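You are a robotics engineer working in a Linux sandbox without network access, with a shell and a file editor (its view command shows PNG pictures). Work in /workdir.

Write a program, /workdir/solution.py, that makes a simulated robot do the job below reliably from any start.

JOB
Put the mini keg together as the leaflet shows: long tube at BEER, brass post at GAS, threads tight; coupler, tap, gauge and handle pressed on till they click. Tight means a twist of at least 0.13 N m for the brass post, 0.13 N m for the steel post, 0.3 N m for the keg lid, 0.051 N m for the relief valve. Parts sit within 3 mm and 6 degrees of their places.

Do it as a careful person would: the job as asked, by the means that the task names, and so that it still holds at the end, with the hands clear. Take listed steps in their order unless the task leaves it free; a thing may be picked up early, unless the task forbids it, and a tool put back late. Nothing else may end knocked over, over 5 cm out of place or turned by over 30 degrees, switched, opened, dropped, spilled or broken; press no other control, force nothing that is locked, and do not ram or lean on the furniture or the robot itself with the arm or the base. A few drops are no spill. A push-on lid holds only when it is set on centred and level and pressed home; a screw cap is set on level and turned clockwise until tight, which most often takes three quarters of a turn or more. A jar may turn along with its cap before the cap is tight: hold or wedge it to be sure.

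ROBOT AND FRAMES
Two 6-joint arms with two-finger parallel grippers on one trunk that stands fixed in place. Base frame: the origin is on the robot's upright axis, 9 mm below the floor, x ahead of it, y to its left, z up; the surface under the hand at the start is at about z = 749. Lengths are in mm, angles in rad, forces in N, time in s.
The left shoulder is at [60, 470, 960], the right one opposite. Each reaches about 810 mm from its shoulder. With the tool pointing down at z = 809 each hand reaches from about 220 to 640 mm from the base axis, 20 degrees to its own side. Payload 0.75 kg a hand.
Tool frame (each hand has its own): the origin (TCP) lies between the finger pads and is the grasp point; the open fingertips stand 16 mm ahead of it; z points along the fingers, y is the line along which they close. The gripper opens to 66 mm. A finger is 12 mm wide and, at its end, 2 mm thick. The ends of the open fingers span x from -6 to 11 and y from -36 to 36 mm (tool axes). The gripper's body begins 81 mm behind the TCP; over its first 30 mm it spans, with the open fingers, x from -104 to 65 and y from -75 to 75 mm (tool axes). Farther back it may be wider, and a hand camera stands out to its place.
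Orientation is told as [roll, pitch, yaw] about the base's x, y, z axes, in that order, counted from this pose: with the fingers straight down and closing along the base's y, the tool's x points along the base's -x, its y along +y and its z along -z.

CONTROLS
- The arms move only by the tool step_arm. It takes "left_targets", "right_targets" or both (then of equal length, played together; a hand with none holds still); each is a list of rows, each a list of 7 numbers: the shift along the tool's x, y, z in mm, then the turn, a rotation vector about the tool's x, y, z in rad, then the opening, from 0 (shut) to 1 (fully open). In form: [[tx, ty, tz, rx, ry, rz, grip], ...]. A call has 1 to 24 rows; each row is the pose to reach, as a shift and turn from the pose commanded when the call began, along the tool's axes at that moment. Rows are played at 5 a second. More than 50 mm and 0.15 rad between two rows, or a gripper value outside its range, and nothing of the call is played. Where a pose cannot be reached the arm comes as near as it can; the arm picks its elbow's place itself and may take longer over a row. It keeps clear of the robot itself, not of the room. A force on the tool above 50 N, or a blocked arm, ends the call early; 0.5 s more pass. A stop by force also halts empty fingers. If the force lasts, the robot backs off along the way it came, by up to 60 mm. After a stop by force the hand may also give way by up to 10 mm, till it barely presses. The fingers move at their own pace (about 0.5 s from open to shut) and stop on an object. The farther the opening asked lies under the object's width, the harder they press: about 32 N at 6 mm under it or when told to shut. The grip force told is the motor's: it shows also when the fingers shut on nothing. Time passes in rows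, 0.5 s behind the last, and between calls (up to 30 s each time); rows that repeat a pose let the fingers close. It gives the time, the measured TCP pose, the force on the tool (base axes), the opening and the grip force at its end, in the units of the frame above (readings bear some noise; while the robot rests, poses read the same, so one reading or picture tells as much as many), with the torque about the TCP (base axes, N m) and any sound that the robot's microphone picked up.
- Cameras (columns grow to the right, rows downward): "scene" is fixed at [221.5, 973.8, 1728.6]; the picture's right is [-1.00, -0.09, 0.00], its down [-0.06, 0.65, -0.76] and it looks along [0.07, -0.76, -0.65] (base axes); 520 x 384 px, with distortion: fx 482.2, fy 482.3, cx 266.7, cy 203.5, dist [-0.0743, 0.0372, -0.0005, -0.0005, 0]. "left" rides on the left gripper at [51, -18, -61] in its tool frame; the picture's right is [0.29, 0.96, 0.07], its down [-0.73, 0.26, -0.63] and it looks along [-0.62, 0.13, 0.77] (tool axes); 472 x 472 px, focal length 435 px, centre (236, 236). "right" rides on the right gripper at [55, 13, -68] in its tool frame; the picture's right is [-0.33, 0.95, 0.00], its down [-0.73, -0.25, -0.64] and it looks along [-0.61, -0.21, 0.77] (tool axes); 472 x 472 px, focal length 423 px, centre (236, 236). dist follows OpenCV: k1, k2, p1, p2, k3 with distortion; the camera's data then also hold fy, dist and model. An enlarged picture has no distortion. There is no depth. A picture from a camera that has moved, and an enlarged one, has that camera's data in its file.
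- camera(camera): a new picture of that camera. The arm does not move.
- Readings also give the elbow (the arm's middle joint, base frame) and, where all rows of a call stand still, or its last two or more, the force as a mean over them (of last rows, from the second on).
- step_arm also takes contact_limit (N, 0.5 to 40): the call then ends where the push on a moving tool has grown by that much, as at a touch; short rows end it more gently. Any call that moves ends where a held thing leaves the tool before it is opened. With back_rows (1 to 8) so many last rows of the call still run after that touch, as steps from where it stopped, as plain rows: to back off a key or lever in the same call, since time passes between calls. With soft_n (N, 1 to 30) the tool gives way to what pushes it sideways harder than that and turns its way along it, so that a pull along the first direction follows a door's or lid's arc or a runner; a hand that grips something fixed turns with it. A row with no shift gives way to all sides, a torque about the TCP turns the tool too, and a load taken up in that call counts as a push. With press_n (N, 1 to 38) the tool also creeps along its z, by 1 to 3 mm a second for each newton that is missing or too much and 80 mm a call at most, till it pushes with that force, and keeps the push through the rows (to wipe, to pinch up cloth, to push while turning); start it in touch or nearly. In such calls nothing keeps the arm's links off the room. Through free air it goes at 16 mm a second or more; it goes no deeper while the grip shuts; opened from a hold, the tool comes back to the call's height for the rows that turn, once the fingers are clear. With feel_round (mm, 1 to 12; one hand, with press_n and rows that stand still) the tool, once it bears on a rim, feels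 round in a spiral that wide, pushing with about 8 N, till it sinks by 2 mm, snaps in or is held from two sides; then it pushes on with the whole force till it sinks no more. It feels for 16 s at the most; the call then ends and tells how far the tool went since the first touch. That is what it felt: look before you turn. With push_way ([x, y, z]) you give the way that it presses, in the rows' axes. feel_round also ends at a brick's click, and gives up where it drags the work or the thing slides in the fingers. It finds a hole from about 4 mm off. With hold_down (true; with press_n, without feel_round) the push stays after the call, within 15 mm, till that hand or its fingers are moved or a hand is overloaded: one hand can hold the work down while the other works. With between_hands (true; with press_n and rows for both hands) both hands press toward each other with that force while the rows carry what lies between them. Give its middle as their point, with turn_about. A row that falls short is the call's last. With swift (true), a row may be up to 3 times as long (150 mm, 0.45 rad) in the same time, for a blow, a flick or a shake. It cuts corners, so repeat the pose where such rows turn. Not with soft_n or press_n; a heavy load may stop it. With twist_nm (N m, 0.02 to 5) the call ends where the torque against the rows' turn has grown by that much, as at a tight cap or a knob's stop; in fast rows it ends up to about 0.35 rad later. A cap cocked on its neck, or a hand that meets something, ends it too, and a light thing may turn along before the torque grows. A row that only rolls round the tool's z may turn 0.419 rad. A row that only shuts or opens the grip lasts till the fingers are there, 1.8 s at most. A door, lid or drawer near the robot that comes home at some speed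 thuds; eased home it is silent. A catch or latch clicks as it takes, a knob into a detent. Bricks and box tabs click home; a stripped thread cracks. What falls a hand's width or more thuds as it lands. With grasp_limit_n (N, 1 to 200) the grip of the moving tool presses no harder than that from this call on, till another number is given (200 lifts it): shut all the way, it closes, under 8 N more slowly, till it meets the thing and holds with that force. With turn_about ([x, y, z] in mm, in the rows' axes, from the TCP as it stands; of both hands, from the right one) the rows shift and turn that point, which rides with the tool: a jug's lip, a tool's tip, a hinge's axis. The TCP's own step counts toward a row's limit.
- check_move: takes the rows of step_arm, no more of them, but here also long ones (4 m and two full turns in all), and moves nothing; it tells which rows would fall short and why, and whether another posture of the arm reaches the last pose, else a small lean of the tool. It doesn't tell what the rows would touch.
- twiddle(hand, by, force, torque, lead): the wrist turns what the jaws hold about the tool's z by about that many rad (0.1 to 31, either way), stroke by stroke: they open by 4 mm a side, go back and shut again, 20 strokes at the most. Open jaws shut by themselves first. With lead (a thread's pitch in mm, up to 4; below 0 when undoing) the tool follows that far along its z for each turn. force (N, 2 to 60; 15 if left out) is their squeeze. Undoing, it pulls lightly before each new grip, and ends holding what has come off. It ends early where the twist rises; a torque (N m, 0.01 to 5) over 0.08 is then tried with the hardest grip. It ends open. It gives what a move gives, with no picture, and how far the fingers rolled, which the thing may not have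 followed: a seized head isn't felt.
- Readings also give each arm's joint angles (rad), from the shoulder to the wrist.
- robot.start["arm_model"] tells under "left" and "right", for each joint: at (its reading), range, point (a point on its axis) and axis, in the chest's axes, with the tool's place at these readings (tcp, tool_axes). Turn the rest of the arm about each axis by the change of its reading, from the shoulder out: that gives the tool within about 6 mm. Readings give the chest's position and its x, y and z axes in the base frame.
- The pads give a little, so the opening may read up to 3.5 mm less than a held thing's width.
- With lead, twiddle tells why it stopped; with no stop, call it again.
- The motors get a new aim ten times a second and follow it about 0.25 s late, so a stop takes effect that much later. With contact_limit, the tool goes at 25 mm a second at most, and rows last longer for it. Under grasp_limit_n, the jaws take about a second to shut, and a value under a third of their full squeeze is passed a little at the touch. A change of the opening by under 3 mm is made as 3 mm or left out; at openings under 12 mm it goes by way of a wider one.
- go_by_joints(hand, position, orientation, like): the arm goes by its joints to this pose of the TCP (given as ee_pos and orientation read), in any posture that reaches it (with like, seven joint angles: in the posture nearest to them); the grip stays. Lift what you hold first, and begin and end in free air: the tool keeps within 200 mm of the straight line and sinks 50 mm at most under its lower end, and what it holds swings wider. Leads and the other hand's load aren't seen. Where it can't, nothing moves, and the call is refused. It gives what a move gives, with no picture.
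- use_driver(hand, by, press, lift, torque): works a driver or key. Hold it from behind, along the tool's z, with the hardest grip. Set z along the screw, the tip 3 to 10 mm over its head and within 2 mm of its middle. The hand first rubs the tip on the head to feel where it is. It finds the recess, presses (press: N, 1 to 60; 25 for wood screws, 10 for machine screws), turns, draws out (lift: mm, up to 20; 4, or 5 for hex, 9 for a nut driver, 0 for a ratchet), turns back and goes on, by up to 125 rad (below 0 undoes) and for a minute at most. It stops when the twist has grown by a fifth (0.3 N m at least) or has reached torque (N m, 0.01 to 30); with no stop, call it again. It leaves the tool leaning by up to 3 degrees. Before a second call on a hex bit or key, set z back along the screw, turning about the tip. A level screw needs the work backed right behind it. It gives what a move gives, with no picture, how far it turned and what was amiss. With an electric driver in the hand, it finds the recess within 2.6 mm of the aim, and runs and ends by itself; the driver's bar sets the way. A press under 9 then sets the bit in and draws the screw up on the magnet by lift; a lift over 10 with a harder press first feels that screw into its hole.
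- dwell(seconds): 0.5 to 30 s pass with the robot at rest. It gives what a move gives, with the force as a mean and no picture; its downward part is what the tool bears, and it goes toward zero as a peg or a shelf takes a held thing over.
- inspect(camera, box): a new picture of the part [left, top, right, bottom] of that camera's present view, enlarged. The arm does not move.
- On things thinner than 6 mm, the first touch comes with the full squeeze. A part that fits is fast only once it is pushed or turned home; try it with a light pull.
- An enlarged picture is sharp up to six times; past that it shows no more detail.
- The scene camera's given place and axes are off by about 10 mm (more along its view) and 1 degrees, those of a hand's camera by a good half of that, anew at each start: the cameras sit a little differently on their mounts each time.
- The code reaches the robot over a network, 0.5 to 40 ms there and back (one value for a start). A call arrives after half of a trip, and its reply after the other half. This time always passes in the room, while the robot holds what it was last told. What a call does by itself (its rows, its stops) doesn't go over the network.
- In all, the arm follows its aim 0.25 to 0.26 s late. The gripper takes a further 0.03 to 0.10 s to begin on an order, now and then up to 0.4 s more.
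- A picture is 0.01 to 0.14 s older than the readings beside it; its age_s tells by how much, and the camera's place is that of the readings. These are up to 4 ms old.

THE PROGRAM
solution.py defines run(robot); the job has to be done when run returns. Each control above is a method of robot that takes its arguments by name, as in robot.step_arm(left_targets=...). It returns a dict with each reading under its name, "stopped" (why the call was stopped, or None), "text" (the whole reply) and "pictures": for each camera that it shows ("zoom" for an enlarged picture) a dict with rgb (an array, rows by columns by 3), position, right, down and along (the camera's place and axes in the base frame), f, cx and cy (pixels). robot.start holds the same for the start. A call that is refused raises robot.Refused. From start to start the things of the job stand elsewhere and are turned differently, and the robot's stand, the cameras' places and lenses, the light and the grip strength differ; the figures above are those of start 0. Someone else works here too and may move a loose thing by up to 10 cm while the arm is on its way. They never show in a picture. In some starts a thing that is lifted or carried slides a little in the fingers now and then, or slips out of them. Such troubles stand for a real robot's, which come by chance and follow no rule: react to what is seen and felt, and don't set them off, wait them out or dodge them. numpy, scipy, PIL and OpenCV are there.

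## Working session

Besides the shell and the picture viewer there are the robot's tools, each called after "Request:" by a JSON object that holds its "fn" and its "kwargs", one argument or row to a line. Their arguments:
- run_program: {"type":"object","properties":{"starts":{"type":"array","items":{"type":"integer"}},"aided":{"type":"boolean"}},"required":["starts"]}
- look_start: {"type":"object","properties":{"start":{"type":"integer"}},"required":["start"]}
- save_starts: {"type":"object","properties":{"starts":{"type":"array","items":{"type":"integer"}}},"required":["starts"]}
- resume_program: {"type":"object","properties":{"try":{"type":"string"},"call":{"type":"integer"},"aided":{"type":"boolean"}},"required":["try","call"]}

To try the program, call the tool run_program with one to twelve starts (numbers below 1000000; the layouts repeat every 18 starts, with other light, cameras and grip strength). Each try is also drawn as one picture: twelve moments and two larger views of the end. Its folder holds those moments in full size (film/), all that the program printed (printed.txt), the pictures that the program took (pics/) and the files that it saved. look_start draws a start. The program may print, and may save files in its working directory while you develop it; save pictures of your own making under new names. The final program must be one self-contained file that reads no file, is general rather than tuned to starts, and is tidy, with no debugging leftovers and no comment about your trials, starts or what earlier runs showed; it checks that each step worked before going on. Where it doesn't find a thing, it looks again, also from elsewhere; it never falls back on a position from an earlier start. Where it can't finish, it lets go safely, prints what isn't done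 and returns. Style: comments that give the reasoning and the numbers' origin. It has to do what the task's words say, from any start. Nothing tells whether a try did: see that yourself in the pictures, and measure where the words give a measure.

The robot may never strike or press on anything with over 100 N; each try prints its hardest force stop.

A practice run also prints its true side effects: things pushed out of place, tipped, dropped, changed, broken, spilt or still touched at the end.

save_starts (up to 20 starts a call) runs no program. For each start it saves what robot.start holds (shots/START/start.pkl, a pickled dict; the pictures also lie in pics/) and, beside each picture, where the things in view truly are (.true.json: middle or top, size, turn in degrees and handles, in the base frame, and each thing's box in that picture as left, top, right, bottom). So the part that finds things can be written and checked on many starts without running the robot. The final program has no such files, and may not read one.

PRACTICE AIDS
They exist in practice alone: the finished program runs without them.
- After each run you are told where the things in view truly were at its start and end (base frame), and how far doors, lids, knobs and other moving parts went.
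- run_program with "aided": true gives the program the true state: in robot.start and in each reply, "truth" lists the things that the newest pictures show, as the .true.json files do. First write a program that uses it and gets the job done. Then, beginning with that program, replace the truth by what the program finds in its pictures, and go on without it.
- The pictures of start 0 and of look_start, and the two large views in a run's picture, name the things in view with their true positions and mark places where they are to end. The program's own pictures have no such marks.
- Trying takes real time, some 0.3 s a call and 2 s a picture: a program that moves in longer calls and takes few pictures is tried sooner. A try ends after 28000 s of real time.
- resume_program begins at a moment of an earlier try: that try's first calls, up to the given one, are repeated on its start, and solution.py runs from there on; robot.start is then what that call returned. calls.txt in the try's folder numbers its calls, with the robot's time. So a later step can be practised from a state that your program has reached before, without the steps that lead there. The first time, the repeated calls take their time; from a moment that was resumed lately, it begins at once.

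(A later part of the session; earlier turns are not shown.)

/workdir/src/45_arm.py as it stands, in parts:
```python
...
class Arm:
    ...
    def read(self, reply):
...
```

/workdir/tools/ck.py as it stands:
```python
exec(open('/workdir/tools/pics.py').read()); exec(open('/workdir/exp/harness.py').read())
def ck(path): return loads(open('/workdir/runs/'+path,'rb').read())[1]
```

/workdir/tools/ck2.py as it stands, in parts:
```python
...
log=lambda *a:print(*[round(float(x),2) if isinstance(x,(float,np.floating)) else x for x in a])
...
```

```bash
cd /workdir && cat src/25* src/55* src/00*
```

```text
# ---------------------------------------------------------------------------
# The parts, measured in close-up pictures of the smallest kit. All parts of a
# kit share one scale, which the calibration finds. A part's origin is the middle
# of the end that goes on first, and its z points up once it is fitted. Barb,
# spout and dial point along -y. The keg's origin is the middle of its top face,
# and its x points from GAS to BEER.
# ---------------------------------------------------------------------------
PORT, KEG_HEIGHT, KEG_RADIUS, NECK_HEIGHT, NECK_RADIUS = 62.8, 143.6, 91.9, 16.87, 22.69


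def rod(start, end, radius, rim, colour):
    way = np.subtract(end, start)
    rows = [(radius, 0, 0, colour), (radius, norm(way), rim, colour), (0, norm(way), 0, colour)]
    return Solid(rows, pose(swing(EZ, unit(way)), start))


def port_shape(x, colour):
    return Solid([(17.57, 0, 1, colour), (12.83, 0, 0.4, "steel"), (12.83, 1.7, 0, "steel"), (12.33, 2.2, 0.4, "steel"),
                  (6.85, 2.2, 0, "steel"), (6.85, 10.28, 0, "steel"), (5.95, 11.18, 0.3, "steel"),
                  (4.24, 11.18, 1, "hole"), (4.24, 0, 0, "hole")], at(x, 0, 0))


def tube_shape(length):
    return [Solid([(0, 0, 0, "steel"), (3.79, 0, 0.5, "steel"), (3.79, length - 1.93, 0, "steel"),
                   (6.485, length - 1.93, 0.5, "steel"), (6.485, length, 1, "steel"), (3.4, length, 0.6, "hole"),
                   (3.4, length - 9, 0, "hole")])]


def post_shape(metal):
    return [Solid([(7.47, 0, 0, metal), (10.5, 0, 0.7, metal), (10.5, 13.24, 0.7, metal), (9.14, 13.24, 0, metal)], sides=6),
            Solid([(7.47, 8, 0, "hole"), (7.47, 0, 1, metal), (9.14, 0, 0, metal), (9.14, 13.24, 0.3, metal),
                   (9.14, 23.14, 1, "black"), (9.14, 24.86, 1, metal), (9.14, 30.38, 0, metal), (7.87, 31.55, 0.3, metal),
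                   (4.18, 31.55, 0.7, "hole"), (4.18, 27, 0, "hole")])]


def socket_body(colour):
    return Solid([(10.78, 15, 0, "hole"), (10.78, 0, 1, colour), (15.1, 0, 0.7, colour), (15.1, 11.48, 0.5, colour),
                  (13.23, 11.48, 0, colour), (13.23, 18.78, 0.3, colour), (13.23, 40.18, 0.3, colour),
                  (10.46, 43.09, 0.3, colour), (3.75, 43.09, 0.3, "steel"), (3.75, 53, 0, "steel"),
                  (3.15, 53.64, 0.4, "steel"), (0, 53.64, 0, "steel")])


SHAPES = {
    "keg": [Solid([(0, -KEG_HEIGHT, 0, "black"), (90.4, -KEG_HEIGHT, 0, "black"), (KEG_RADIUS, -142.1, 0, "black"),
                   (KEG_RADIUS, -122.6, 0, "black"), (90.26, -121.6, 0.5, "steel")]
                  + [(80.81 + 9.45 * np.cos(a), 9.45 * (np.sin(a) - 1), 0, "steel") for a in np.linspace(0, np.pi / 2, 6)]
                  + [(22.69, 0, 0, "steel"), (22.69, 15.97, 0, "steel"), (21.93, 16.87, 0.4, "steel"),
                     (19.72, 16.87, 1, "hole"), (19.72, 0, 0, "hole")]),
            port_shape(-PORT, "yellow"), port_shape(PORT, "black")],
    "short tube": tube_shape(44.89),
    "long tube": tube_shape(143.2),
    "poppet": [Solid([(0, 0, 0, "steel"), (1.3, 0, 0, "steel"), (2.3, 1, 0.3, "steel"), (2.3, 5.55, 0, "steel"),
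                      (4.7, 5.55, 0, "steel"), (5.25, 6.1, 0.3, "steel"), (5.25, 8.05, 0.3, "steel"), (5.2, 19.45, 1, "red"),
                      (5.2, 21.39, 0.2, "red"), (3.6, 23.1, 0, "red"), (2.9, 23.1, 1, "steel"), (2, 25.87, 0.4, "steel"),
                      (0, 25.87, 0, "steel")])],
    "brass post": post_shape("brass"),
    "steel post": post_shape("steel"),
    "seal": [Solid([(23.72, 0.3, 0, "red"), (24, 0, 0, "red"), (27.45, 0, 0, "red"), (27.75, 0.3, 0, "red"),
                    (27.75, 4.45, 0, "red"), (27.45, 4.75, 0.3, "red"), (24, 4.75, 0.3, "red"), (23.72, 4.45, 0, "red"),
                    (23.72, 0.3, 0, "red"), (24, 0, 0, "red")])],
    "lid": [Solid([(23, 0, 0, "steel"), (27.8, 0, 0.5, "steel"), (27.8, 14.79, 1, "steel"), (26.2, 17.02, 1, "steel"),
                   (3.78, 17.02, 0, "steel"), (3.78, 23.2, 0, "steel"), (3.1, 23.95, 0.3, "steel"), (0, 23.95, 0, "steel")])],
    "valve": [Solid([(4.2, 6, 0, "hole"), (4.2, 0, 1, "blue"), (8.95, 0, 0.7, "blue"), (9.03, 8.3, 0.2, "blue"),
                     (9.03, 16.01, 0.5, "blue"), (5.62, 19.98, 0.5, "blue"), (1.68, 19.98, 0.7, "steel"),
                     (1.68, 24.92, 0.4, "steel"), (0, 24.92, 0, "steel")])],
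    "coupler": [socket_body("grey"), rod((0, -12, 31.46), (0, -28.64, 31.46), 4.35, 0.5, "steel")],
    "tap": [socket_body("black"), rod((0, -12, 32.63), (0, -36.78, 32.63), 3.82, 0, "steel"),
            rod((0, -36.78, 32.63), (0, -44.23, 18.09), 3.82, 0.5, "steel")],
    "gauge": [Solid([(4.4, 8, 0, "hole"), (4.4, 0, 1, "brass"), (8.19, 0, 0.7, "brass"), (8.19, 11.06, 0.7, "brass"),
                     (5.82, 11.06, 0, "brass"), (5.82, 16, 0, "brass")]),
              Solid([(0, -8.57, 0, "black"), (17.21, -8.57, 0.4, "black"), (19.1, -6.68, 0.4, "black"),
                     (19.1, 8.57, 1, "white"), (0, 8.57, 0, "white")], pose(rx(np.pi / 2), (0, 0, 34.54)))],
    "handle": [Solid([(4.2, 8, 0, "hole"), (4.2, 0, 1, "steel"), (8.15, 0, 0.7, "steel"), (8.15, 11.03, 1, "wood"),
                      (11.5, 55.51, 0, "wood"), (10.49, 60.23, 0.2, "wood"), (6.84, 62.93, 0.2, "wood"),
                      (0, 62.93, 0, "wood")])],
    "rack": [box(199.7, 57, 28.5)],
    "board": [box(209.1, 66.6, 9.5), box(65, 4.7, 17, -66, 10.5), box(65, 4.7, 17, -66, -10.5),
              rod((10, 0, 9.5), (10, 0, 19), 3.8, 1, "wood"), rod((76, 0, 9.5), (76, 0, 19), 3.8, 1, "wood")],
}
SLOTS = (-78, -26, 26, 78)  # the rack's holes
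RACKED = {"short tube": 4, "long tube": 4, "poppet": 23}  # how high over the table these stand in them

# How a part can rest: its axis' tilt from upright and its spin about that axis, in degrees.
RESTS = {
    "short tube": [(0, 0), (86.4, 0), (180, 0)], "long tube": [(0, 0), (88.9, 0)], "poppet": [(0, 0), (90, 0)],
    "brass post": [(0, 0), (90, 0), (180, 0)], "steel post": [(0, 0), (90, 0), (180, 0)], "lid": [(0, 0)],
    "seal": [(tilt, 0) for tilt in range(0, 50, 12)],  # when it falls, it may lean on something
    "valve": [(0, 0), (90, 0)], "coupler": [(0, 0), (93.4, 20), (93.4, 160)], "tap": [(0, 0), (93.8, 14), (93.8, 166)],
    "gauge": [(0, 0), (90, 90), (90, -90)], "handle": [(0, 0), (86.4, 0)],
}
# Where the fingers may pinch a part: the height on its axis, the width there, and what speaks against it. The short
# tube's flange, the posts' hexagon and the gauge's rim and stem hold less steadily than the rest.
POST_PINCHES = [(23.5, 18.3, 0), (7, 21, 1), (7, 23.8, 1)]
SOCKET_PINCHES = [(34, 26.45, 0), (26, 26.45, 0), (19.5, 26.45, 0), (7, 30.2, 0)]
PINCHES = {
    "short tube": [(27, 7.58, 0), (30, 7.58, 0), (34, 7.58, 0), (32, 11.6, 3)], "long tube": [(122, 7.58, 0)],
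    "poppet": [(17, 10.5, 0)], "brass post": POST_PINCHES, "steel post": POST_PINCHES,
    "seal": [(6.9, 4.5, 0), (7.6, 4.5, 2)], "lid": [(9, 55.6, 0)], "valve": [(11, 18.05, 0)], "coupler": SOCKET_PINCHES, "tap": SOCKET_PINCHES,
    "gauge": [(34.5, 17.14, 0), (34.5, 38.2, 0.3), (7.5, 16.4, 1)], "handle": [(35, 20.3, 0)],
}
SEAL_WALL = 25.6  # the soft seal stays round only if it is pinched by its wall, this far from its axis
# How the seal may come to sit on the neck: how far off its axis, how high, and how tilted (rad), by the shapes of both.
SEAL_SITS = [(0, 0, 0), (0, 9, 0), (3, 17, 0), (1, 6, 0.22), (1, 9, 0.27), (3, 9.5, 0.37), (8, 11, 0.45), (15, 11.5, 0.47),
             (25, 12, 0.5)]
POINTED = ("coupler", "tap", "gauge")  # the parts whose spin shows in the leaflet's view from above
TOPPLY = ("long tube", "poppet")  # these do not stand by themselves

# The leaflet's steps. Each seat has its x on the keg and three heights of the part's origin over the keg's top: where
# it first meets its seat, where the fingers let it go, and where it ends once it has dropped, been screwed or clicked.
Seat = collections.namedtuple("Seat", "name x entry loose home")
SEATS = [Seat("long tube", PORT, 11.2, -99, -130.1), Seat("short tube", -PORT, 11.2, -5, -31.8),
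         Seat("poppet", -PORT, 13.1, 7.5, 7.5), Seat("poppet", PORT, 13.1, 7.5, 7.5),
         Seat("brass post", -PORT, 33.5, 6.6, 2.3), Seat("steel post", PORT, 33.5, 6.6, 2.3),
         Seat("seal", 0, 19.5, 17.5, 0), Seat("lid", 0, 16.9, 10.4, 4.4), Seat("valve", 0, 28.4, 26.2, 21.4),
         Seat("coupler", -PORT, 34, 17.1, 16.3), Seat("tap", PORT, 34, 17.1, 16.3),
         Seat("gauge", -PORT, 70, 60, 59.4), Seat("handle", PORT, 70, 60, 59.4)]
# Threads: the twist that the job asks for (N m), the squeeze (N) for running it down, and the fingertips' height on the
# part with its width there, for running it down and for tightening it. Pads slip on a post's barrel, not on its hexagon.
POST_THREAD = (0.13, 10, (18, 18.3), (5, 22.6))
THREADS = {"brass post": POST_THREAD, "steel post": POST_THREAD,
           "lid": (0.3, 9, (6, 55.6), (6, 55.6)), "valve": (0.051, 7, (5, 18.05), (5, 18.05))}
# Push fits: the height of the face that the fingertips press on, and how far they are open there, to clear a stud.
PUSHES = {"coupler": (43.09, 13), "tap": (43.09, 13), "gauge": (53.64, 4), "handle": (62.93, 3)}
# ---------------------------------------------------------------------------
# Telling which part lies at a spot, and how.
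# ---------------------------------------------------------------------------
LIKELY, SURE = 0.27, 0.38


def sample(image, pixels):
    index = np.clip(np.round(pixels), 0, np.array(image.shape[1::-1]) - 1).astype(int)
    return image[index[..., 1], index[..., 0]]


def hue(logs):
    """Red against green and green against blue, which light and shade leave alone."""
    return -np.diff(logs, axis=-1)


def ramp(value, start, end):
    return np.clip((value - start) / (end - start), 0, 1)


def colour_match(pictures, part, T, others):
    """The share of the part's visible surface that has its colour."""
    pick = slice(None, None, len(part.skin) // 300 + 1)
    points, normals, names = part.skin[pick] + 0.2 * part.normals[pick], part.normals[pick], part.colours[pick]
    matches, weights = [0.8], [0.3]  # the benefit of the doubt, for a standing steel tube that only mirrors the table
    for picture in pictures:
        eye, pixels = apply(inv(T), picture.eye), picture.project(apply(T, points))
        logs = sample(picture.logs, pixels)
        red, yellow = hue(logs).T
        facing = (unit(eye - points) * normals).sum(1)
        # A surface that mirrors the ceiling is lighter than one that mirrors the table, and only there is steel plain.
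        mirrored = (2 * facing[:, None] * normals - unit(eye - points)) @ T[2, :3]
        light = logs[:, 1] - np.median(picture.logs[::8, ::8, 1]) - 0.45 * mirrored
        plain = ramp(np.hypot(red, yellow) + 0.1 * mirrored, 0.42, 0.24)
        likeness = {"red": ramp(red, 0.4, 0.65), "blue": ramp(-red - yellow, 0.3, 0.55), "wood": ramp(red, 0.22, 0.34),
                    "brass": ramp(yellow, 0.2, 0.48) * ramp(red, 0.7, 0.5), "steel": plain, "white": plain * ramp(light, -0.3, 0),
                    "grey": plain * ramp(light, -0.6, 0), "black": plain * ramp(light, 0.1, -0.5)}
        telling = (facing > 0.3) & (names != "hole") & ((names != "steel") | (mirrored > 0.1)) & picture.shows(pixels)
        telling[telling] = unhidden(points[telling], eye, part.shape) & unhidden(apply(T, points[telling]), picture.eye, others)
        for name in set(names[telling]):
            matches.append(likeness[name][telling & (names == name)].mean())
            weights.append(np.sum(telling & (names == name)) ** 0.5)  # so a small patch of another colour still counts
    return np.average(matches, weights=weights)


def resting_places(room, part, foot, reach):
    """The part's resting poses near the point foot, each with the heights that it may have there."""
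    tops = {0.0}
    for holder in room.holders:
        tops |= {block.corners[0, 2] for block in holder.shape
                 if isinstance(block, Block) and block.distance(apply(inv(holder.T), foot)) < reach}
    for rest in part.rests:
        upright = rest[2, 2] > 0.99
        heights = set() if upright and part.name in TOPPLY else set(tops)
        if upright and part.name in RACKED and max(tops) > 25:
            heights.add(RACKED[part.name] * room.scale)
        turn = 2 * np.pi if part.name in POINTED or abs(rest[2, 2]) < 0.99 else 1.0 if "post" in part.name else 0.01
        for yaw in np.arange(0, turn, min(0.25, 11 / part.length)) if heights else ():
            yield pose(rz(yaw), foot) @ rest, sorted(heights)


def recognise(room, pictures, part, foot, reach):
    """The best fit of the part within reach of the point foot. Its score is that of outline and colour together."""
    others = room.solids(foot, [part])
    cells = [int(np.clip(2.2 / picture.mm_per_pixel(foot), 3, 9)) for picture in pictures]
    steps = np.linspace(-reach, reach, int(reach * 1.5))
    offsets = np.array(list(itertools.product(steps, steps, [0])))
    starts = []
    for T, heights in resting_places(room, part, foot, reach):
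        T, shifts = shifted(T, EZ * heights[0]), np.vstack([offsets + EZ * (height - heights[0]) for height in heights])
        middle, total = apply(T, part.middle), 0
        for picture, cell in zip(pictures, cells):
            slides = (picture.project(middle + shifts) - picture.project(middle)) / cell
            far = int(min(np.abs(slides).max() + 1, FARTHEST_SLIDE))
            total = total + sample(slide_scores(picture, part.shape, T, far, (), cell), slides + far) / len(pictures)
        starts.append((total.max(), shifted(T, shifts[total.argmax()])))
    starts = sorted(starts, key=lambda start: -start[0])[:10]
    starts = [(score * (0.3 + 0.7 * colour_match(pictures, part, T, others)), T) for score, T in starts]
    best = Fit(part.T)
    for score, T in sorted(starts, key=lambda start: -start[0])[:3]:
        if score > 0.2:
            leaning = part.name == "seal" and T[2, 2] < 0.99  # then its tilt is only a guess
            fit = refine(pictures, part.shape, T, spread([5, 5, 0.7], [0.03, 0.03, 0.2]) / (8 if leaning else 1), others)
            fit.parts = score, fit.score, colour_match(pictures, part, fit.T, others)
            fit.score *= (0.3 + 0.7 * colour_match(pictures, part, fit.T, others)) * ramp(fit.count, 15, 68)  # little in view tells little
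            # The rack's brown sides and edges can pass for a part that would lie inside it.
            upper = apply(fit.T, part.skin[part.skin[:, 2] > (0.7 * part.length if fit.T[2, 2] > 0.9 else 0)][::10])
            if all(holder.shape[0].distance(apply(inv(holder.T), upper)).min() > -3 for holder in room.holders):
                best = max(best, fit, key=lambda fit: fit.score)
    return best


def spot_keg(room, picture):
    """The best fit of the keg anywhere in a picture: first the round body, then the heading, by the yellow ring."""
    body, top = room.keg.shape[:1], room.keg.place[2]
    level = spread([30, 30, 30], [0.04, 0.04, 0.15])
    starts = []
    for place in picture.on_level(list(itertools.product(*np.outer(picture.size, np.linspace(0.1, 0.9, 5)))), top):
        for score, shift in slide(picture, body, at(*place), 70, cell=7):
            starts.append((score, at(*picture.on_level(picture.project(place) + shift, top))))
    around = spins(EZ, np.arange(12) * np.pi / 6)[..., 0]
    ring = (around * 15.2 - PORT * EX) * room.scale
    yellow = hue(picture.logs)[..., 1] * picture.free
    best = Fit(room.keg.T)
    for _, T in sorted(starts, key=lambda start: -start[0])[:4]:
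        T = fit_outline([picture], body, T, level, (), (12, 9, 6, 4, 3, 2, 1.3)).T
        T = max((T @ pose(rz(yaw)) for yaw in np.arange(0, 2 * np.pi, 0.03)),
                key=lambda turned: sample(yellow, picture.project(apply(turned, ring))).mean())
        fit = fit_outline([picture], room.keg.shape, T, level)
        rings = [np.percentile(sample(yellow, picture.project(apply(fit.T, ring * side))), 70) for side in (1, -1)]
        if rings[0] > rings[1] + 0.3 and fit.count > 100:
            best = max(best, fit, key=lambda fit: fit.score)
    return best
"""Assemble the mini keg."""
import collections
import contextlib
import functools
import itertools

import cv2
import numpy as np
from scipy import ndimage
from scipy.optimize import least_squares, linear_sum_assignment
from scipy.spatial.distance import cdist
from scipy.spatial.transform import Rotation
```

```bash
cd /workdir && ls runs | tail -15; ls runs/054_start84 | head; sed -n 500,548p runs/054_start84/calls.txt | cut -c1-260
```

```text
052_start81
052_start82
053_start80
054_start83
054_start84
054_start85
054_start86
054_start87
054_start88
054_start89
054_start90
054_start91
054_start92
054_start93
054_start94
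calls.txt
film
film.png
pics
printed.txt
solution.py
500 785.5 s step_arm
501 786.2 s go_by_joints
502 794.1 s step_arm
503 794.9 s go_by_joints
504 795.8 s step_arm
505 797.3 s step_arm
506 797.3 s inspect
507 798.4 s step_arm
508 803.2 s go_by_joints
509 804.0 s go_by_joints
510 804.8 s go_by_joints
511 805.5 s go_by_joints
512 807.4 s step_arm
513 808.1 s go_by_joints
514 814.0 s step_arm
515 814.8 s go_by_joints
516 815.7 s step_arm
517 817.2 s step_arm
518 817.2 s inspect
519 818.2 s step_arm
520 823.1 s go_by_joints
521 823.9 s go_by_joints
522 824.7 s go_by_joints
523 825.4 s go_by_joints
524 827.3 s step_arm
525 828.0 s go_by_joints
526 832.7 s step_arm
527 833.5 s go_by_joints
528 834.6 s step_arm
529 836.1 s step_arm
530 836.1 s inspect
531 837.1 s step_arm
532 842.0 s go_by_joints
533 842.8 s go_by_joints
534 843.6 s go_by_joints
535 844.3 s go_by_joints
536 846.2 s step_arm
537 846.9 s go_by_joints
538 853.8 s step_arm
539 855.1 s go_by_joints
540 856.2 s step_arm
541 857.7 s step_arm
542 857.7 s inspect
543 861.6 s step_arm
544 861.6 s inspect
545 864.0 s step_arm
546 869.4 s step_arm
547 870.3 s step_arm
548 870.3 s inspect
```

```bash
cd /workdir && cat tools/raw.py; cat exp/job.py; cat tools/build.py; ls exp | head -50
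```

```text
#!/usr/bin/env python3
"""raw.py RUNDIR cols size a-b[:step]... -> /tmp/m.png (pictures by call number, for runs without logs)"""
import sys,glob,os,cv2,numpy as np
d,cols,size=sys.argv[1],int(sys.argv[2]),int(sys.argv[3])
F={int(os.path.basename(f).split('_')[0]):f for f in glob.glob('/workdir/runs/%s/pics/*_zoom.png'%d)}
ns=[]
for a in sys.argv[4:]:
    a,_,st=a.partition(':'); r=list(map(int,a.split('-'))); ns+=[n for n in sorted(F) if r[0]<=n<=r[-1]][::int(st or 1)]
ims=[]
for n in ns:
    im=cv2.resize(cv2.imread(F[n])[::-1,::-1],(size,size),interpolation=cv2.INTER_AREA); cv2.putText(im,str(n),(2,12),0,.45,(0,255,255)); ims.append(im)
while len(ims)%cols: ims.append(ims[0]*0)
cv2.imwrite('/tmp/m.png',np.vstack([np.hstack(ims[i:i+cols]) for i in range(0,len(ims),cols)])); print(len(ns))
TN={'short tube':'short gas tube','long tube':'long dip tube','poppet':'poppet','brass post':'brass post','steel post':'steel post','seal':'lid seal','lid':'keg lid','valve':'relief valve','coupler':'gas coupler','tap':'beer tap','gauge':'pressure gauge','handle':'tap handle','keg':'mini keg'}
STOP=None
def tr(robot,*names):
    if not robot.truth: return
    robot.camera(camera='scene')
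    for n in names: log('TRUTH',n,[(t['centre'],t['yaw'],t['tilt'],t['foot_top_z']) for t in robot.truth.get(TN[n],[])])
def main(robot,room):
    if room is None:
        room=Room(); [Arm(robot,s,room) for s in('left','right')]; room.stage=0
    try:
        if room.stage<1: persist(room,calibrate); room.stage=1; checkpoint('cal',room)
        if room.stage<2:
            persist(room,find_parts); room.stage=2; checkpoint('found',room)
            miss=[p.name for p in room.parts if p not in room.things]
            if miss: print('missing',miss)
        if STOP=='found': return
        if room.stage<3: persist(room,place_keg); room.stage=3; tr(robot,'keg'); checkpoint('keg',room)
        if STOP=='keg': return
        for i,part in enumerate(room.parts):
            if part.done: continue
            log('=====',part.name); persist(room,fit_up_to,part); tr(robot,part.name,'keg'); checkpoint('p%d'%i,room)
            if STOP==i: return
        print('DONE')
    except Trouble as t: print('GAVE UP',t,room.at_work and room.at_work.name)
    withdraw(room)
#!/usr/bin/env python3
"""build.py exp/eN.py [checkpoint file] -> dev solution.py"""
import sys,glob,base64
s='\n\n'.join(open(f).read() for f in sorted(glob.glob('/workdir/src/*.py')))+'\n\n'+open('/workdir/exp/harness.py').read()
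for a in sys.argv[1:]:
    s+='\nRESUME=%r\n'%base64.b64encode(open(a,'rb').read()) if a.endswith('.pkl') else '\n'+open(a).read()
compile(s,'solution.py','exec'); open('/workdir/solution.py','w').write(s)
e1.py
e10.py
e11.py
e12.py
e13.py
e14.py
e15.py
e16.py
e17.py
e18.py
e19.py
e2.py
e20.py
e21.py
e22.py
e23.py
e24.py
e3.py
e30.py
e4.py
e5.py
e6.py
e7.py
e8.py
e9.py
harness.py
job.py
kegobs.pkl
lay.pkl
lay.py
lib0.py
o_seal.py
```

```bash
cd /workdir && cat > solution.py <<'EOF'
def run(robot):
    print(robot.start.get("text"))
    print(robot.start.get("stopped"))
    for c in ("left","right","scene"):
        r=robot.camera(camera=c)
    for t in r.get("truth",[]): print(t)
EOF
cat exp/harness.py | head -80
```

```text
# ===== DEV HARNESS =====
import pickle, io, time, base64, sys, zlib
np.set_printoptions(precision=3,suppress=True,linewidth=220)
_LOGF=None; SPY=None
def log(*a):
    global _LOGF
    if SPY is None: return
    if _LOGF is None: _LOGF=open('log.txt','w',buffering=1)
    print('#%d %.0f'%(SPY.n,SPY.clock),*[round(float(x),3) if isinstance(x,(float,np.floating)) else x for x in a],file=_LOGF)
class Spy:
    def __init__(s,robot,n=0):
        s.r=robot; s.start=robot.start; s.Refused=robot.Refused; s.n=n; s.calls=[]; s.truth={}; s.clock=robot.start.get('clock',0); s.note(robot.start); s.looks={}
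    def note(s,r):
        k={}
        for t in r.get('truth') or []: k.setdefault(t['name'],[]).append(t)
        s.truth.update(k)
    def __getattr__(s,name):
        f=getattr(s.r,name)
        def call(**k):
            try: r=f(**k)
            except s.Refused: log('REFUSED',name,np.round(k.get('like',0),2)); raise
            s.n+=1; s.note(r); s.clock=r.get('clock',s.clock)
            s.calls.append((s.n,name,k,{a:(b if a!='pictures' else {c:{x:y for x,y in p.items() if x!='rgb'} for c,p in b.items()}) for a,b in r.items()}))
            known=('stopped','text','clock','truth','pictures','taken')
            ex={a:b for a,b in r.items() if a not in known and not a.startswith(('left_','right_','chest')) and 'joints allow' not in a}
            if r['stopped'] or (ex and name not in('inspect','check_move','camera')): log('  >>',name,r['stopped'],ex)
            return r
        return call
class _P(pickle.Pickler):
    def persistent_id(s,o):
        if isinstance(o,Spy): return 'SPY'
        if isinstance(o,type) and globals().get(o.__name__) is o and o.__module__==Spy.__module__: return o.__name__
        if isinstance(o,np.ndarray) and o.size>100000 and o.dtype==np.uint8: return 'BIG'
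class _U(pickle.Unpickler):
    def persistent_load(s,i): return np.zeros((472,472,3),np.uint8) if i=='BIG' else globals()[i]
def dumps(o):
    b=io.BytesIO(); _P(b,4).dump(o); return zlib.compress(b.getvalue())
def loads(b): return _U(io.BytesIO(zlib.decompress(b))).load()
def checkpoint(name,state):
    SPY.dwell(seconds=0.5)
    open('ck_%s.pkl'%name.replace(' ','_'),'wb').write(dumps((SPY.n,state,SPY.truth))); log('CHECKPOINT',name,SPY.n)
_look=Arm.look
def _spy_look(s,*a,**k):
    p=_look(s,*a,**k); p.number=SPY.n
    SPY.looks[SPY.n]=dict(side=s.side,camera=p.camera,f=p.f,centre=p.centre,tool=s.tool,joints=s.joints,width=s.width,scale=s.room.scale,table=s.room.table,things=[(t.name,t.T,t.in_hand is not None) for t in s.room.things])
    return p
Arm.look=_spy_look
RESUME=None; BANK=None
def run(robot):
    global SPY
    SPY=Spy(robot); state=None; t0=time.process_time(); w0=time.time()
    if RESUME:
        SPY.n,state,tr=loads(base64.b64decode(RESUME)); SPY.truth={**tr,**SPY.truth}
    elif BANK:
        key='%.0f_%.0f'%tuple(robot.start['left_ee_pos'][:2])
        _,state,tr=loads(open('/workdir/bank/%s_%s.pkl'%(key,BANK),'rb').read()); SPY.truth={**tr,**SPY.truth}
        for arm in state.arms:
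            arm.read(robot.start); arm.way=np.zeros(6); arm.command=arm.joints-arm.lag(arm.joints,arm.way); arm.opening=arm.width
        state.parts[:2]=sorted(state.parts[:2],key=lambda p:p.name)
        for i,old in enumerate(state.parts):
            new=Part(SEATS[i],state.scale); new.T=old.T; old.__dict__=new.__dict__
    try: main(SPY,state)
    finally:
        pickle.dump((SPY.calls,SPY.looks),open('calls.pkl','wb')); print('calls',SPY.n,'clock',SPY.clock,'cpu %.0f'%(time.process_time()-t0),'wall %.0f'%(time.time()-w0))
```

Request:
{"fn": "resume_program", "kwargs": {
  "try": "054_start84",
  "call": 538,
  "aided": true
}}

```text
start 84: the program ran to its end; ended at 854 s after 3 calls; force stops 0; side effects: keg gas post is still touched; picture: runs/055_start84/film.png
truly, at the start (base frame, mm): mini keg middle [384.0, -101.0, 819.0], turned 55.0 degrees; short gas tube middle [558.0, 210.0, 759.0], turned -65.0 degrees; poppet middle [461.0, 186.0, 773.0], turned 15.0 degrees; long dip tube middle [443.0, 293.0, 814.0], turned -152.0 degrees; poppet middle [470.0, 132.0, 773.0], turned -146.0 degrees; lid seal middle [501.0, -263.0, 756.0], turned -89.0 degrees; brass post middle [440.0, 415.0, 747.0], turned -178.0 degrees; gas coupler middle [614.0, 5.0, 749.0], turned 2.0 degrees; steel post middle [303.0, 91.0, 747.0], turned -178.0 degrees; beer tap middle [418.0, -464.0, 746.0], turned -28.0 degrees; keg lid middle [316.0, 194.0, 749.0], turned -114.0 degrees; relief valve middle [357.0, 100.0, 746.0], turned 27.0 degrees; pressure gauge middle [577.0, -267.0, 745.0], turned 41.0 degrees; tap handle middle [434.0, -365.0, 746.0], turned -168.0 degrees; tube rack middle [457.0, 210.0, 751.0], turned -80.0 degrees; drying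 board middle [502.0, -332.0, 746.0], turned -89.0 degrees
truly, at the end (base frame, mm): mini keg middle [280.0, -100.0, 819.0], turned 37.0 degrees; poppet middle [385.0, -66.0, 866.0], turned 3.0 degrees; poppet middle [228.0, -138.0, 906.0], turned 162.0 degrees; lid seal middle [501.0, -263.0, 756.0], turned -89.0 degrees; brass post middle [227.0, -139.0, 904.0], turned -44.0 degrees; gas coupler middle [614.0, 5.0, 749.0], turned 2.0 degrees; steel post middle [303.0, 91.0, 747.0], turned -178.0 degrees; keg lid middle [316.0, 194.0, 749.0], turned -114.0 degrees; relief valve middle [357.0, 100.0, 746.0], turned 27.0 degrees; pressure gauge middle [577.0, -267.0, 745.0], turned 41.0 degrees; tap handle middle [434.0, -365.0, 746.0], turned -168.0 degrees; drying board middle [502.0, -332.0, 746.0], turned -89.0 degrees; tube rack middle [456.0, 211.0, 751.0], turned -80.0 degrees
1248.0]
right_ee_pos: [227.5, -123.9, 922.1]
right_orientation: [-0.054, 0.014, -1.784]
right_contact_force: [0.9, 3.4, 1.0]
right_torque: [-0.1, -0.02, 0.02]
right_grip_width: 5.9
right_grasp_force: 9.3
right_joint angles: [1.091, 0.176, 0.0, 1.819, 0.063, 1.148, 2.847]
right_elbow: [111.0, -371.0, 1245.0]
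right joints allow a turn about the tool's z of: [0.175, -5.76]
chest position: [-0.1, -0.0, 959.9]
chest axes: [[1.0, 0.0, 0.0], [0.0, 1.0, -0.0001], [0.0, 0.0001, 1.0]]
stopped in row 21 (right hand): the held thing left the tool; the commanded pose is now the measured one
stopped in row 21 (right hand): the held thing left the tool; the commanded pose is now the measured one
{'name': 'mini keg', 'centre': [280.0, -100.0, 819.0], 'size': [190.0, 190.0, 166.0], 'yaw': 37.0, 'tilt': 0, 'foot_top_z': [736.0, 902.0]}
{'name': 'poppet', 'centre': [385.0, -66.0, 866.0], 'size': [11.0, 11.0, 27.0], 'yaw': 3.0, 'tilt': 88, 'foot_top_z': [858.0, 874.0]}
{'name': 'poppet', 'centre': [228.0, -138.0, 906.0], 'size': [11.0, 11.0, 27.0], 'yaw': 162.0, 'tilt': 0, 'foot_top_z': [893.0, 919.0]}
{'name': 'lid seal', 'centre': [501.0, -263.0, 756.0], 'size': [57.0, 57.0, 5.0], 'yaw': -89.0, 'tilt': 0, 'foot_top_z': [754.0, 759.0]}
{'name': 'brass post', 'centre': [227.0, -139.0, 904.0], 'size': [22.0, 25.0, 33.0], 'yaw': -44.0, 'tilt': 0, 'foot_top_z': [888.0, 921.0]}
{'name': 'gas coupler', 'centre': [614.0, 5.0, 749.0], 'size': [32.0, 46.0, 55.0], 'yaw': 2.0, 'tilt': 93, 'foot_top_z': [726.0, 772.0]}
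{'name': 'steel post', 'centre': [303.0, 91.0, 747.0], 'size': [22.0, 25.0, 33.0], 'yaw': -178.0, 'tilt': 90, 'foot_top_z': [736.0, 758.0]}
{'name': 'keg lid', 'centre': [316.0, 194.0, 749.0], 'size': [57.0, 57.0, 25.0], 'yaw': -114.0, 'tilt': 0, 'foot_top_z': [736.0, 761.0]}
{'name': 'relief valve', 'centre': [357.0, 100.0, 746.0], 'size': [19.0, 19.0, 26.0], 'yaw': 27.0, 'tilt': 90, 'foot_top_z': [736.0, 755.0]}
{'name': 'pressure gauge', 'centre': [577.0, -267.0, 745.0], 'size': [40.0, 18.0, 55.0], 'yaw': 41.0, 'tilt': 90, 'foot_top_z': [736.0, 754.0]}
{'name': 'tap handle', 'centre': [434.0, -365.0, 746.0], 'size': [24.0, 24.0, 65.0], 'yaw': -168.0, 'tilt': 86, 'foot_top_z': [728.0, 764.0]}
{'name': 'drying board', 'centre': [502.0, -332.0, 746.0], 'size': [218.0, 69.0, 20.0], 'yaw': -89.0, 'tilt': 0, 'foot_top_z': [736.0, 756.0]}
{'name': 'tube rack', 'centre': [456.0, 211.0, 751.0], 'size': [208.0, 59.0, 30.0], 'yaw': -80.0, 'tilt': 0, 'foot_top_z': [736.0, 766.0]}
```

```bash
cd /workdir && cat > solution.py <<'EOF'
def show(robot,r):
    print(r.get("stopped"),r["right_ee_pos"],r["right_orientation"],r["right_contact_force"],r["right_torque"],r["right_grip_width"],r["right_grasp_force"],r["right_joint angles"][6])
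    r=robot.camera(camera="scene")
    print("   ",[(t['name'],t['centre'],t['yaw'],t['tilt']) for t in r.get("truth",[]) if t['name'] in('mini keg','brass post','poppet')])
def run(robot):
    show(robot,robot.start)
    robot.camera(camera="right")
    q=robot.start["right_joint angles"][6]
    step=(2.85-q)/20
    for k in range(10):
        r=robot.step_arm(right_targets=[[0,0,0,0,0,step*i,0] for i in (1,2)],twist_nm=0.066)
        show(robot,r)
        robot.camera(camera="right")
EOF
```

```text
(no output)
```

Request:
{"fn": "resume_program", "kwargs": {
  "try": "054_start84",
  "call": 537,
  "aided": true
}}

```text
start 84: the program ran to its end; ended at 857 s after 32 calls; force stops 0; side effects: keg gas post is still touched; picture: runs/056_start84/film.png
truly, at the start (base frame, mm): mini keg middle [384.0, -101.0, 819.0], turned 55.0 degrees; short gas tube middle [558.0, 210.0, 759.0], turned -65.0 degrees; poppet middle [461.0, 186.0, 773.0], turned 15.0 degrees; long dip tube middle [443.0, 293.0, 814.0], turned -152.0 degrees; poppet middle [470.0, 132.0, 773.0], turned -146.0 degrees; lid seal middle [501.0, -263.0, 756.0], turned -89.0 degrees; brass post middle [440.0, 415.0, 747.0], turned -178.0 degrees; gas coupler middle [614.0, 5.0, 749.0], turned 2.0 degrees; steel post middle [303.0, 91.0, 747.0], turned -178.0 degrees; beer tap middle [418.0, -464.0, 746.0], turned -28.0 degrees; keg lid middle [316.0, 194.0, 749.0], turned -114.0 degrees; relief valve middle [357.0, 100.0, 746.0], turned 27.0 degrees; pressure gauge middle [577.0, -267.0, 745.0], turned 41.0 degrees; tap handle middle [434.0, -365.0, 746.0], turned -168.0 degrees; tube rack middle [457.0, 210.0, 751.0], turned -80.0 degrees; drying board middle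 [502.0, -332.0, 746.0], turned -89.0 degrees
truly, at the end (base frame, mm): mini keg middle [282.0, -100.0, 819.0], turned 35.0 degrees; short gas tube middle [228.0, -137.0, 875.0], turned 0.0 degrees; poppet middle [335.0, -62.0, 906.0], turned -40.0 degrees; long dip tube middle [336.0, -63.0, 824.0], turned -165.0 degrees; poppet middle [228.0, -136.0, 906.0], turned 160.0 degrees; lid seal middle [501.0, -263.0, 756.0], turned -89.0 degrees; brass post middle [228.0, -137.0, 904.0], turned -51.0 degrees; gas coupler middle [614.0, 5.0, 749.0], turned 2.0 degrees; steel post middle [303.0, 91.0, 747.0], turned -178.0 degrees; keg lid middle [316.0, 194.0, 749.0], turned -114.0 degrees; relief valve middle [357.0, 100.0, 746.0], turned 27.0 degrees; pressure gauge middle [577.0, -267.0, 745.0], turned 41.0 degrees; tap handle middle [434.0, -365.0, 746.0], turned -168.0 degrees; drying board middle [502.0, -332.0, 746.0], turned -89.0 degrees; tube rack middle [456.0, 211.0, 751.0], turned -80.0 degrees
], 27.0, 0), ('poppet', [350.0, -65.0, 906.0], -47.0, 0), ('poppet', [233.0, -124.0, 906.0], 152.0, 0), ('brass post', [233.0, -125.0, 905.0], 89.0, 0)]
None [229.3, -123.9, 924.8] [0.016, -0.049, 2.222] [1.8, 5.7, 8.2] [-0.05, 0.06, 0.01] 18.0 8.6 -1.155
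    [('mini keg', [291.0, -95.0, 819.0], 27.0, 0), ('poppet', [350.0, -65.0, 906.0], -47.0, 0), ('poppet', [233.0, -124.0, 906.0], 152.0, 0), ('brass post', [233.0, -125.0, 905.0], 57.0, 0)]
None [229.6, -124.0, 924.7] [0.04, -0.033, 1.647] [1.9, 4.3, 4.8] [0.14, -0.08, 0.03] 18.0 9.1 -0.585
    [('mini keg', [290.0, -95.0, 819.0], 27.0, 0), ('poppet', [349.0, -65.0, 906.0], -47.0, 0), ('poppet', [233.0, -125.0, 906.0], 153.0, 0), ('brass post', [232.0, -125.0, 904.0], 24.0, 0)]
None [230.3, -124.3, 924.2] [0.05, -0.007, 1.078] [2.8, 5.4, 4.2] [0.1, -0.04, 0.04] 18.0 8.7 -0.016
    [('mini keg', [290.0, -95.0, 819.0], 28.0, 0), ('poppet', [349.0, -64.0, 906.0], -47.0, 0), ('poppet', [233.0, -125.0, 906.0], 153.0, 0), ('brass post', [232.0, -125.0, 904.0], -9.0, 0)]
None [230.8, -124.7, 924.1] [0.046, 0.021, 0.508] [2.0, 1.9, 3.5] [0.2, -0.04, 0.0] 18.0 8.2 0.555
    [('mini keg', [290.0, -95.0, 819.0], 28.0, 0), ('poppet', [349.0, -64.0, 906.0], -47.0, 0), ('poppet', [232.0, -125.0, 906.0], 153.0, 0), ('brass post', [232.0, -125.0, 904.0], -42.0, 0)]
None [229.0, -125.2, 923.0] [0.018, 0.047, -0.061] [0.1, 0.0, 2.2] [0.17, -0.1, 0.03] 18.0 9.2 1.127
    [('mini keg', [290.0, -95.0, 819.0], 28.0, 0), ('poppet', [349.0, -64.0, 906.0], -47.0, 0), ('poppet', [232.0, -125.0, 906.0], 153.0, 0), ('brass post', [232.0, -125.0, 904.0], -50.0, 0)]
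None [226.0, -123.4, 922.7] [-0.01, 0.058, -0.634] [-1.7, 3.5, 3.6] [-0.03, 0.0, 0.11] 17.4 6.9 1.698
    [('mini keg', [290.0, -95.0, 819.0], 28.0, 0), ('poppet', [348.0, -64.0, 906.0], -47.0, 0), ('poppet', [232.0, -125.0, 906.0], 153.0, 0), ('brass post', [232.0, -126.0, 904.0], -55.0, 0)]
None [225.1, -123.2, 922.1] [-0.042, 0.042, -1.192] [-0.7, 7.0, 6.4] [-0.02, -0.04, 0.11] 15.2 8.2 2.26
    [('mini keg', [287.0, -98.0, 819.0], 30.0, 0), ('poppet', [344.0, -64.0, 906.0], -44.0, 0), ('poppet', [232.0, -130.0, 906.0], 156.0, 0), ('brass post', [231.0, -131.0, 904.0], -55.0, 0)]
None [227.5, -124.3, 921.4] [-0.05, 0.012, -1.77] [0.3, 4.1, 3.5] [0.16, -0.07, 0.12] 9.3 19.3 2.838
    [('mini keg', [282.0, -100.0, 819.0], 35.0, 0), ('poppet', [335.0, -62.0, 906.0], -40.0, 0), ('poppet', [228.0, -136.0, 906.0], 160.0, 0), ('brass post', [228.0, -137.0, 904.0], -51.0, 0)]
```

```bash
cd /workdir
cat tools/ck2.py | head -50; python3 - <<'EOF'
import pickle,glob,re,numpy as np
rows=[]
for d in sorted(glob.glob('/workdir/runs/05[12]_start*')):
    try: calls,_=pickle.load(open(d+'/calls.pkl','rb'))
    except Exception as e: continue
    L=open(d+'/log.txt').read().splitlines()
    marks=[(int(l.split()[0][1:]),' '.join(l.split()[3:])) for l in L if '=====' in l]
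    prev=None
    out={}
    for i,(n,name,k,r) in enumerate(calls):
        if 'twist_nm' in k:
            side='left' if 'left_targets' in k else 'right'
            part=[m for c,m in marks if c<=n][-1]
            p=calls[i-1][3]
            s=r['stopped'] or ''
            s='T' if 'twist' in s or 'torque' in s else 'LEFT' if 'left the' in s else '?' if s else '-'
            out.setdefault(part,[]).append('%s %.1f %.2f'%(s,r[side+'_grip_width']-p[side+'_grip_width'],r[side+'_torque'][2]))
    print(d[-11:],' || '.join(p[:3]+': '+' | '.join(v) for p,v in out.items()))
EOF
```

```text
exec(open('/workdir/tools/ck.py').read())
import time
log=lambda *a:print(*[round(float(x),2) if isinstance(x,(float,np.floating)) else x for x in a])
def fresh(path):
    room=ck(path)
    room.parts[:2]=sorted(room.parts[:2],key=lambda p:p.name)
    for i,old in enumerate(room.parts):
        new=Part(SEATS[i],room.scale); new.T=old.T; old.__dict__=new.__dict__
    return room
def at_call(run,cp,n):
    """room as believed at picture call n"""
    room=fresh('%s/ck_%s.pkl'%(run,cp)); a,b=run.split('_start'); d,C,looks,F=load_run(a+':'+b)
    r=[c[3] for k,c in sorted(C.items()) if k<=n and 'left_ee_pos' in c[3]][-1]
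    for arm in room.arms: arm.held=None; arm.read(r)
    left=list(room.parts); room.forget(*room.parts)
    for name,T,h in looks[n]['things']:
        if name=='keg': room.keg.T=T
        p=next((p for p in left if p.name==name),None)
        if p:
            left.remove(p); p.T=T; p.in_hand=None; room.things.append(p)
            if h: arm=min(room.arms,key=lambda a:norm(a.tool[:3,3]-p.centre)); arm.held=p; p.in_hand=inv(arm.tool)@T
    return room,(lambda *ns:[get_pic(looks,F,k) for k in ns])
def why(room,p,k=3):
    g=Grasps(room,p); T=p.T@g.poses
    for arm in room.arms:
        c,J=reach_costs(arm,T,opening_for(g.widths),LIFT,room.things+['table']); ok=np.flatnonzero(np.isfinite(c)); print(arm.side,len(ok),sorted(set(np.degrees(np.arccos(-g.poses[ok,2,2])).round().tolist())))
        if len(ok):
            b=arm.balls(J[ok],opening_for(g.widths[ok])); b[...,3]+=np.where(b[...,3]>0,6,0)
            G={t if t=='table' else t.name:room.clearance(b,[o for o in room.things+['table'] if o is not t]) for t in room.things+['table'] if t is not p}
            m=np.min(list(G.values()),0)
            for i in np.argsort(-m)[:k]: print('   ',c[ok[i]].round(1),np.degrees(np.arccos(-g.poses[ok[i],2,2])).round(),apply(g.poses[ok[i]],PINCH).round(),{n:float(v[i].round(1)) for n,v in G.items() if v[i]<8})
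            c2,_=reach_costs(arm,T,opening_for(g.widths),LIFT,[p]); print('  free',np.isfinite(c2).sum())
051_start62 bra: - 0.0 0.04 | - 0.0 0.01 | - 0.0 0.07 | T 0.3 -0.08 || ste: - 0.0 0.05 | - 0.0 0.06 | - 0.0 0.05 | T 0.0 -0.09 || lid: - -0.4 -0.01 | - 0.0 0.07 | - -0.4 0.07 | T 0.4 -0.13 || val: - 0.0 0.05 | - 0.0 0.04 | - 0.0 0.01 | T 0.3 -0.02
051_start63 bra: - 0.0 0.02 | - 0.0 0.02 | - 0.0 0.07 | T 0.0 -0.12 || ste: - 0.0 0.03 | - 0.0 0.04 | - 0.0 0.00 | T 0.2 -0.15 || lid: - 0.0 0.04 | - 0.0 0.05 | - 0.0 0.05 | T 0.1 -0.15 || val: - 0.0 0.02 | - -0.3 0.06 | T 0.4 -0.04
051_start64 bra: - 0.0 0.04 | - 0.0 0.06 | - 0.0 0.07 | T 0.0 -0.15 || ste: - -0.8 0.06 | - 0.0 0.01 | - 0.0 0.06 | T 0.0 -0.13 || lid: - 0.0 0.08 | - 0.0 0.07 | T 0.0 -0.20 || val: - 0.0 0.03 | - 0.0 0.01 | T -0.4 -0.01
051_start65 bra: - 0.0 0.01 | - 0.0 0.06 | T 0.3 -0.05 || ste: - 0.0 0.01 | - 0.0 0.01 | T -0.3 -0.11 || lid: - 0.0 0.08 | - 0.0 0.08 | - -0.4 0.06 | T 0.0 -0.17 || val: - 0.0 0.01 | - 0.0 -0.03 | - 0.0 0.04 | T -0.4 -0.05
051_start66 bra: - 0.0 -0.02 | - 0.0 0.04 | - 0.0 0.06 | T 0.3 -0.08 || ste: - 0.0 0.01 | - -0.3 0.02 | - 0.0 0.03 | T 0.3 -0.03 || lid: - 0.0 0.06 | - 0.0 0.08 | T -0.3 -0.28 || val: - 0.0 -0.01 | - 0.0 0.00 | - 0.0 0.01 | T 0.0 -0.07
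051_start67 bra: - -0.4 0.01 | - -0.2 0.05 | - 0.0 0.04 | T 0.2 -0.02 || ste: - -0.2 0.02 | - -0.6 0.03 | - -0.2 0.02 | T 0.2 -0.04 || lid: - -0.2 0.06 | - -0.2 0.05 | T -0.8 -0.21 || val: - -0.5 0.01 | - -0.3 0.02 | T 0.4 -0.03
051_start68 bra: - -0.1 0.06 | - -0.8 0.04 | - -0.2 0.06 | T 0.3 -0.12 || ste: - -0.1 0.02 | - -0.8 0.05 | - -0.3 0.00 | T 0.3 0.02 || lid: - -0.1 0.02 | - -0.8 0.01 | - 0.0 0.01 | T -0.8 -0.24 || val: - 0.0 0.03 | - -0.3 0.03 | - -0.3 0.03 | T 0.0 -0.05
051_start69 
051_start70 bra: - 0.0 0.01 | - 0.0 0.04 | - -0.2 0.06 | T 0.0 -0.10 || ste: - -0.3 0.06 | - 0.0 0.03 | - 0.0 0.04 | T 0.5 -0.08 || lid: - 0.0 0.03 | - 0.0 0.08 | - 0.0 0.06 | T 0.0 -0.20 || val: - 0.0 0.00 | - 0.0 0.03 | - 0.0 0.07 | T -0.2 -0.01
051_start71 bra: - -0.2 0.03 | - -0.4 0.04 | T -0.7 -0.11 || ste: - 0.0 0.01 | - 0.0 0.03 | T 0.2 -0.12 || lid: - 0.0 0.09 | - 0.0 0.06 | - 0.0 0.08 | T -0.5 -0.39 || val: - 0.0 0.03 | - 0.0 0.07 | T 0.0 -0.04
051_start72 bra: - 0.0 0.01 | - 0.0 0.03 | - 0.0 0.01 | T 0.0 -0.15 || ste: - 0.0 0.03 | - 0.0 0.08 | - 0.0 0.06 | T 0.2 -0.12 || lid: - 0.0 0.06 | - 0.0 0.02 | - 0.0 0.11 | T -0.5 -0.22 || val: - 0.0 0.03 | - 0.0 0.00 | - 0.0 0.03 | T 0.3 -0.03
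051_start73 bra: - -0.3 0.05 | - 0.0 0.02 | T 0.3 -0.01 || ste: - -0.3 0.04 | - 0.0 0.02 | T 0.6 -0.06 || lid: - 0.0 0.06 | - 0.0 0.05 | - -0.7 0.03 | T -0.3 -0.12 || val: - -0.4 0.03 | - 0.0 0.02 | - 0.0 0.04 | T -0.3 -0.09
052_start65 bra: - 0.0 0.00 | - 0.0 0.06 | T -0.3 -0.12 || ste: - 0.0 0.01 | - -0.7 0.03 | T 0.0 -0.11 || lid: - -0.4 0.08 | - -0.8 0.09 | - 0.0 0.07 | T -0.4 -0.26 || val: - -0.4 0.04 | - -0.4 0.01 | - 0.0 -0.01 | T -0.4 -0.04
052_start66 bra: - 0.0 0.02 | - 0.0 0.02 | - 0.0 -0.01 | T 0.3 -0.09 || ste: - -0.3 0.00 | - 0.0 0.01 | - 0.0 0.02 | T 0.3 -0.05 || lid: - 0.0 0.08 | - -0.2 0.05 | T 0.0 -0.23 || val: - 0.0 0.02 | - 0.0 0.03 | - 0.0 -0.01 | T 0.3 -0.06
052_start69 bra: - 0.0 -0.01 | - 0.0 0.06 | - 0.0 0.06 | T 0.4 -0.09 || ste: - 0.0 0.01 | - 0.0 -0.01 | - 0.0 0.02 | T 0.4 -0.11 || lid: - -0.2 0.12 | - 0.0 0.09 | - -0.2 0.09 | T -0.2 -0.36 || val: - 0.0 0.03 | - 0.0 0.00 | T 0.2 -0.01
052_start74 bra: - -0.7 0.01 | - -0.2 0.01 | - 0.0 0.03 | T 0.0 -0.08 || ste: - -0.4 0.02 | - 0.0 0.01 | - 0.2 0.04 | T -0.2 -0.07 || lid: - -0.3 0.04 | - -0.2 0.06 | - -0.6 0.09 | T -0.4 -0.17 || val: - -0.1 -0.03 | - -0.2 0.03 | - -0.2 0.04 | - -0.5 0.08 | T 0.3 -0.04
052_start75 bra: - -0.8 0.03 | - 0.0 0.01 | - 0.0 0.04 | T 0.0 0.03 || ste: - -0.4 0.00 | - -0.4 0.02 | - -0.4 0.05 | T -4.4 -0.01 || lid: - -1.1 0.06 | - -0.4 0.04 | T -0.4 -0.22 || val: - 0.0 0.03 | - 0.0 0.01 | - -0.4 0.03 | T 0.4 -0.01
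052_start76 bra: - 0.0 0.01 | - 0.0 0.05 | T 0.3 -0.13 || ste: - -0.3 0.03 | - 0.0 0.04 | T 0.6 -0.05 || lid: - 0.0 0.02 | - -0.9 0.03 | - -0.2 0.09 | T -0.9 -0.20 || val: - 0.0 0.04 | - 0.0 0.03 | - -0.3 0.03 | T 0.0 -0.09
052_start77 bra: - 0.0 0.06 | - 0.0 0.01 | - 0.0 0.01 | T 0.2 -0.18 || ste: - -0.2 0.06 | - -0.2 0.03 | - 0.0 0.05 | T 0.4 -0.11 || lid: - 0.0 0.05 | - 0.0 0.04 | - -0.2 0.03 | T 0.0 -0.19 || val: - 0.0 0.00 | - 0.0 0.06 | - 0.0 0.05 | T 0.0 -0.05
052_start78 bra: - -0.2 0.04 | - 0.0 0.03 | LEFT -19.1 -0.04 || ste: - -0.6 0.06 | - 0.0 0.02 | LEFT -18.5 -0.02 || lid: - -0.5 0.08 | - 0.0 0.06 | - 0.0 0.04 | T 0.0 -0.28 || val: - 0.0 0.03 | - 0.0 0.03 | - 0.1 0.03 | T 0.1 -0.05
052_start79 bra: - -0.4 0.00 | - -0.4 0.05 | - -0.4 0.01 | T 0.0 -0.06 || ste: - 0.0 0.06 | - 0.0 0.06 | - -0.3 0.00 | T -0.9 -0.10 || lid: - -0.3 0.06 | - -0.3 0.08 | T -0.7 -0.13 || val: - -0.3 0.01 | - -0.3 0.01 | - 0.0 0.02 | T 0.3 -0.07
052_start80 bra: - -0.1 0.03 | - -0.1 0.07 | T -0.2 -0.14
052_start81 bra: - -0.6 0.01 | - 0.0 -0.01 | - -0.3 0.02 | - 0.0 0.06 | T -0.3 -0.09 || ste: - -0.3 0.03 | - -0.3 -0.01 | - -0.3 0.02 | - 0.0 0.13 | T -0.6 -0.09 || lid: - -0.3 0.04 | - 0.0 0.05 | - -0.3 0.04 | T 0.0 -0.22 || val: - 0.0 0.00 | - -0.2 -0.01 | T 0.3 -0.03
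052_start82 bra: - -0.7 0.00 | - 0.0 0.00 | - 0.0 0.05 | T 0.0 -0.11 || ste: - -0.1 0.04 | - 0.0 0.04 | - 0.0 0.01 | T 0.0 -0.12 || lid: - -0.6 0.09 | - -0.2 0.04 | T -0.8 -0.18 || val: - 0.0 -0.03 | - -0.2 0.02 | T 0.0 -0.09
```

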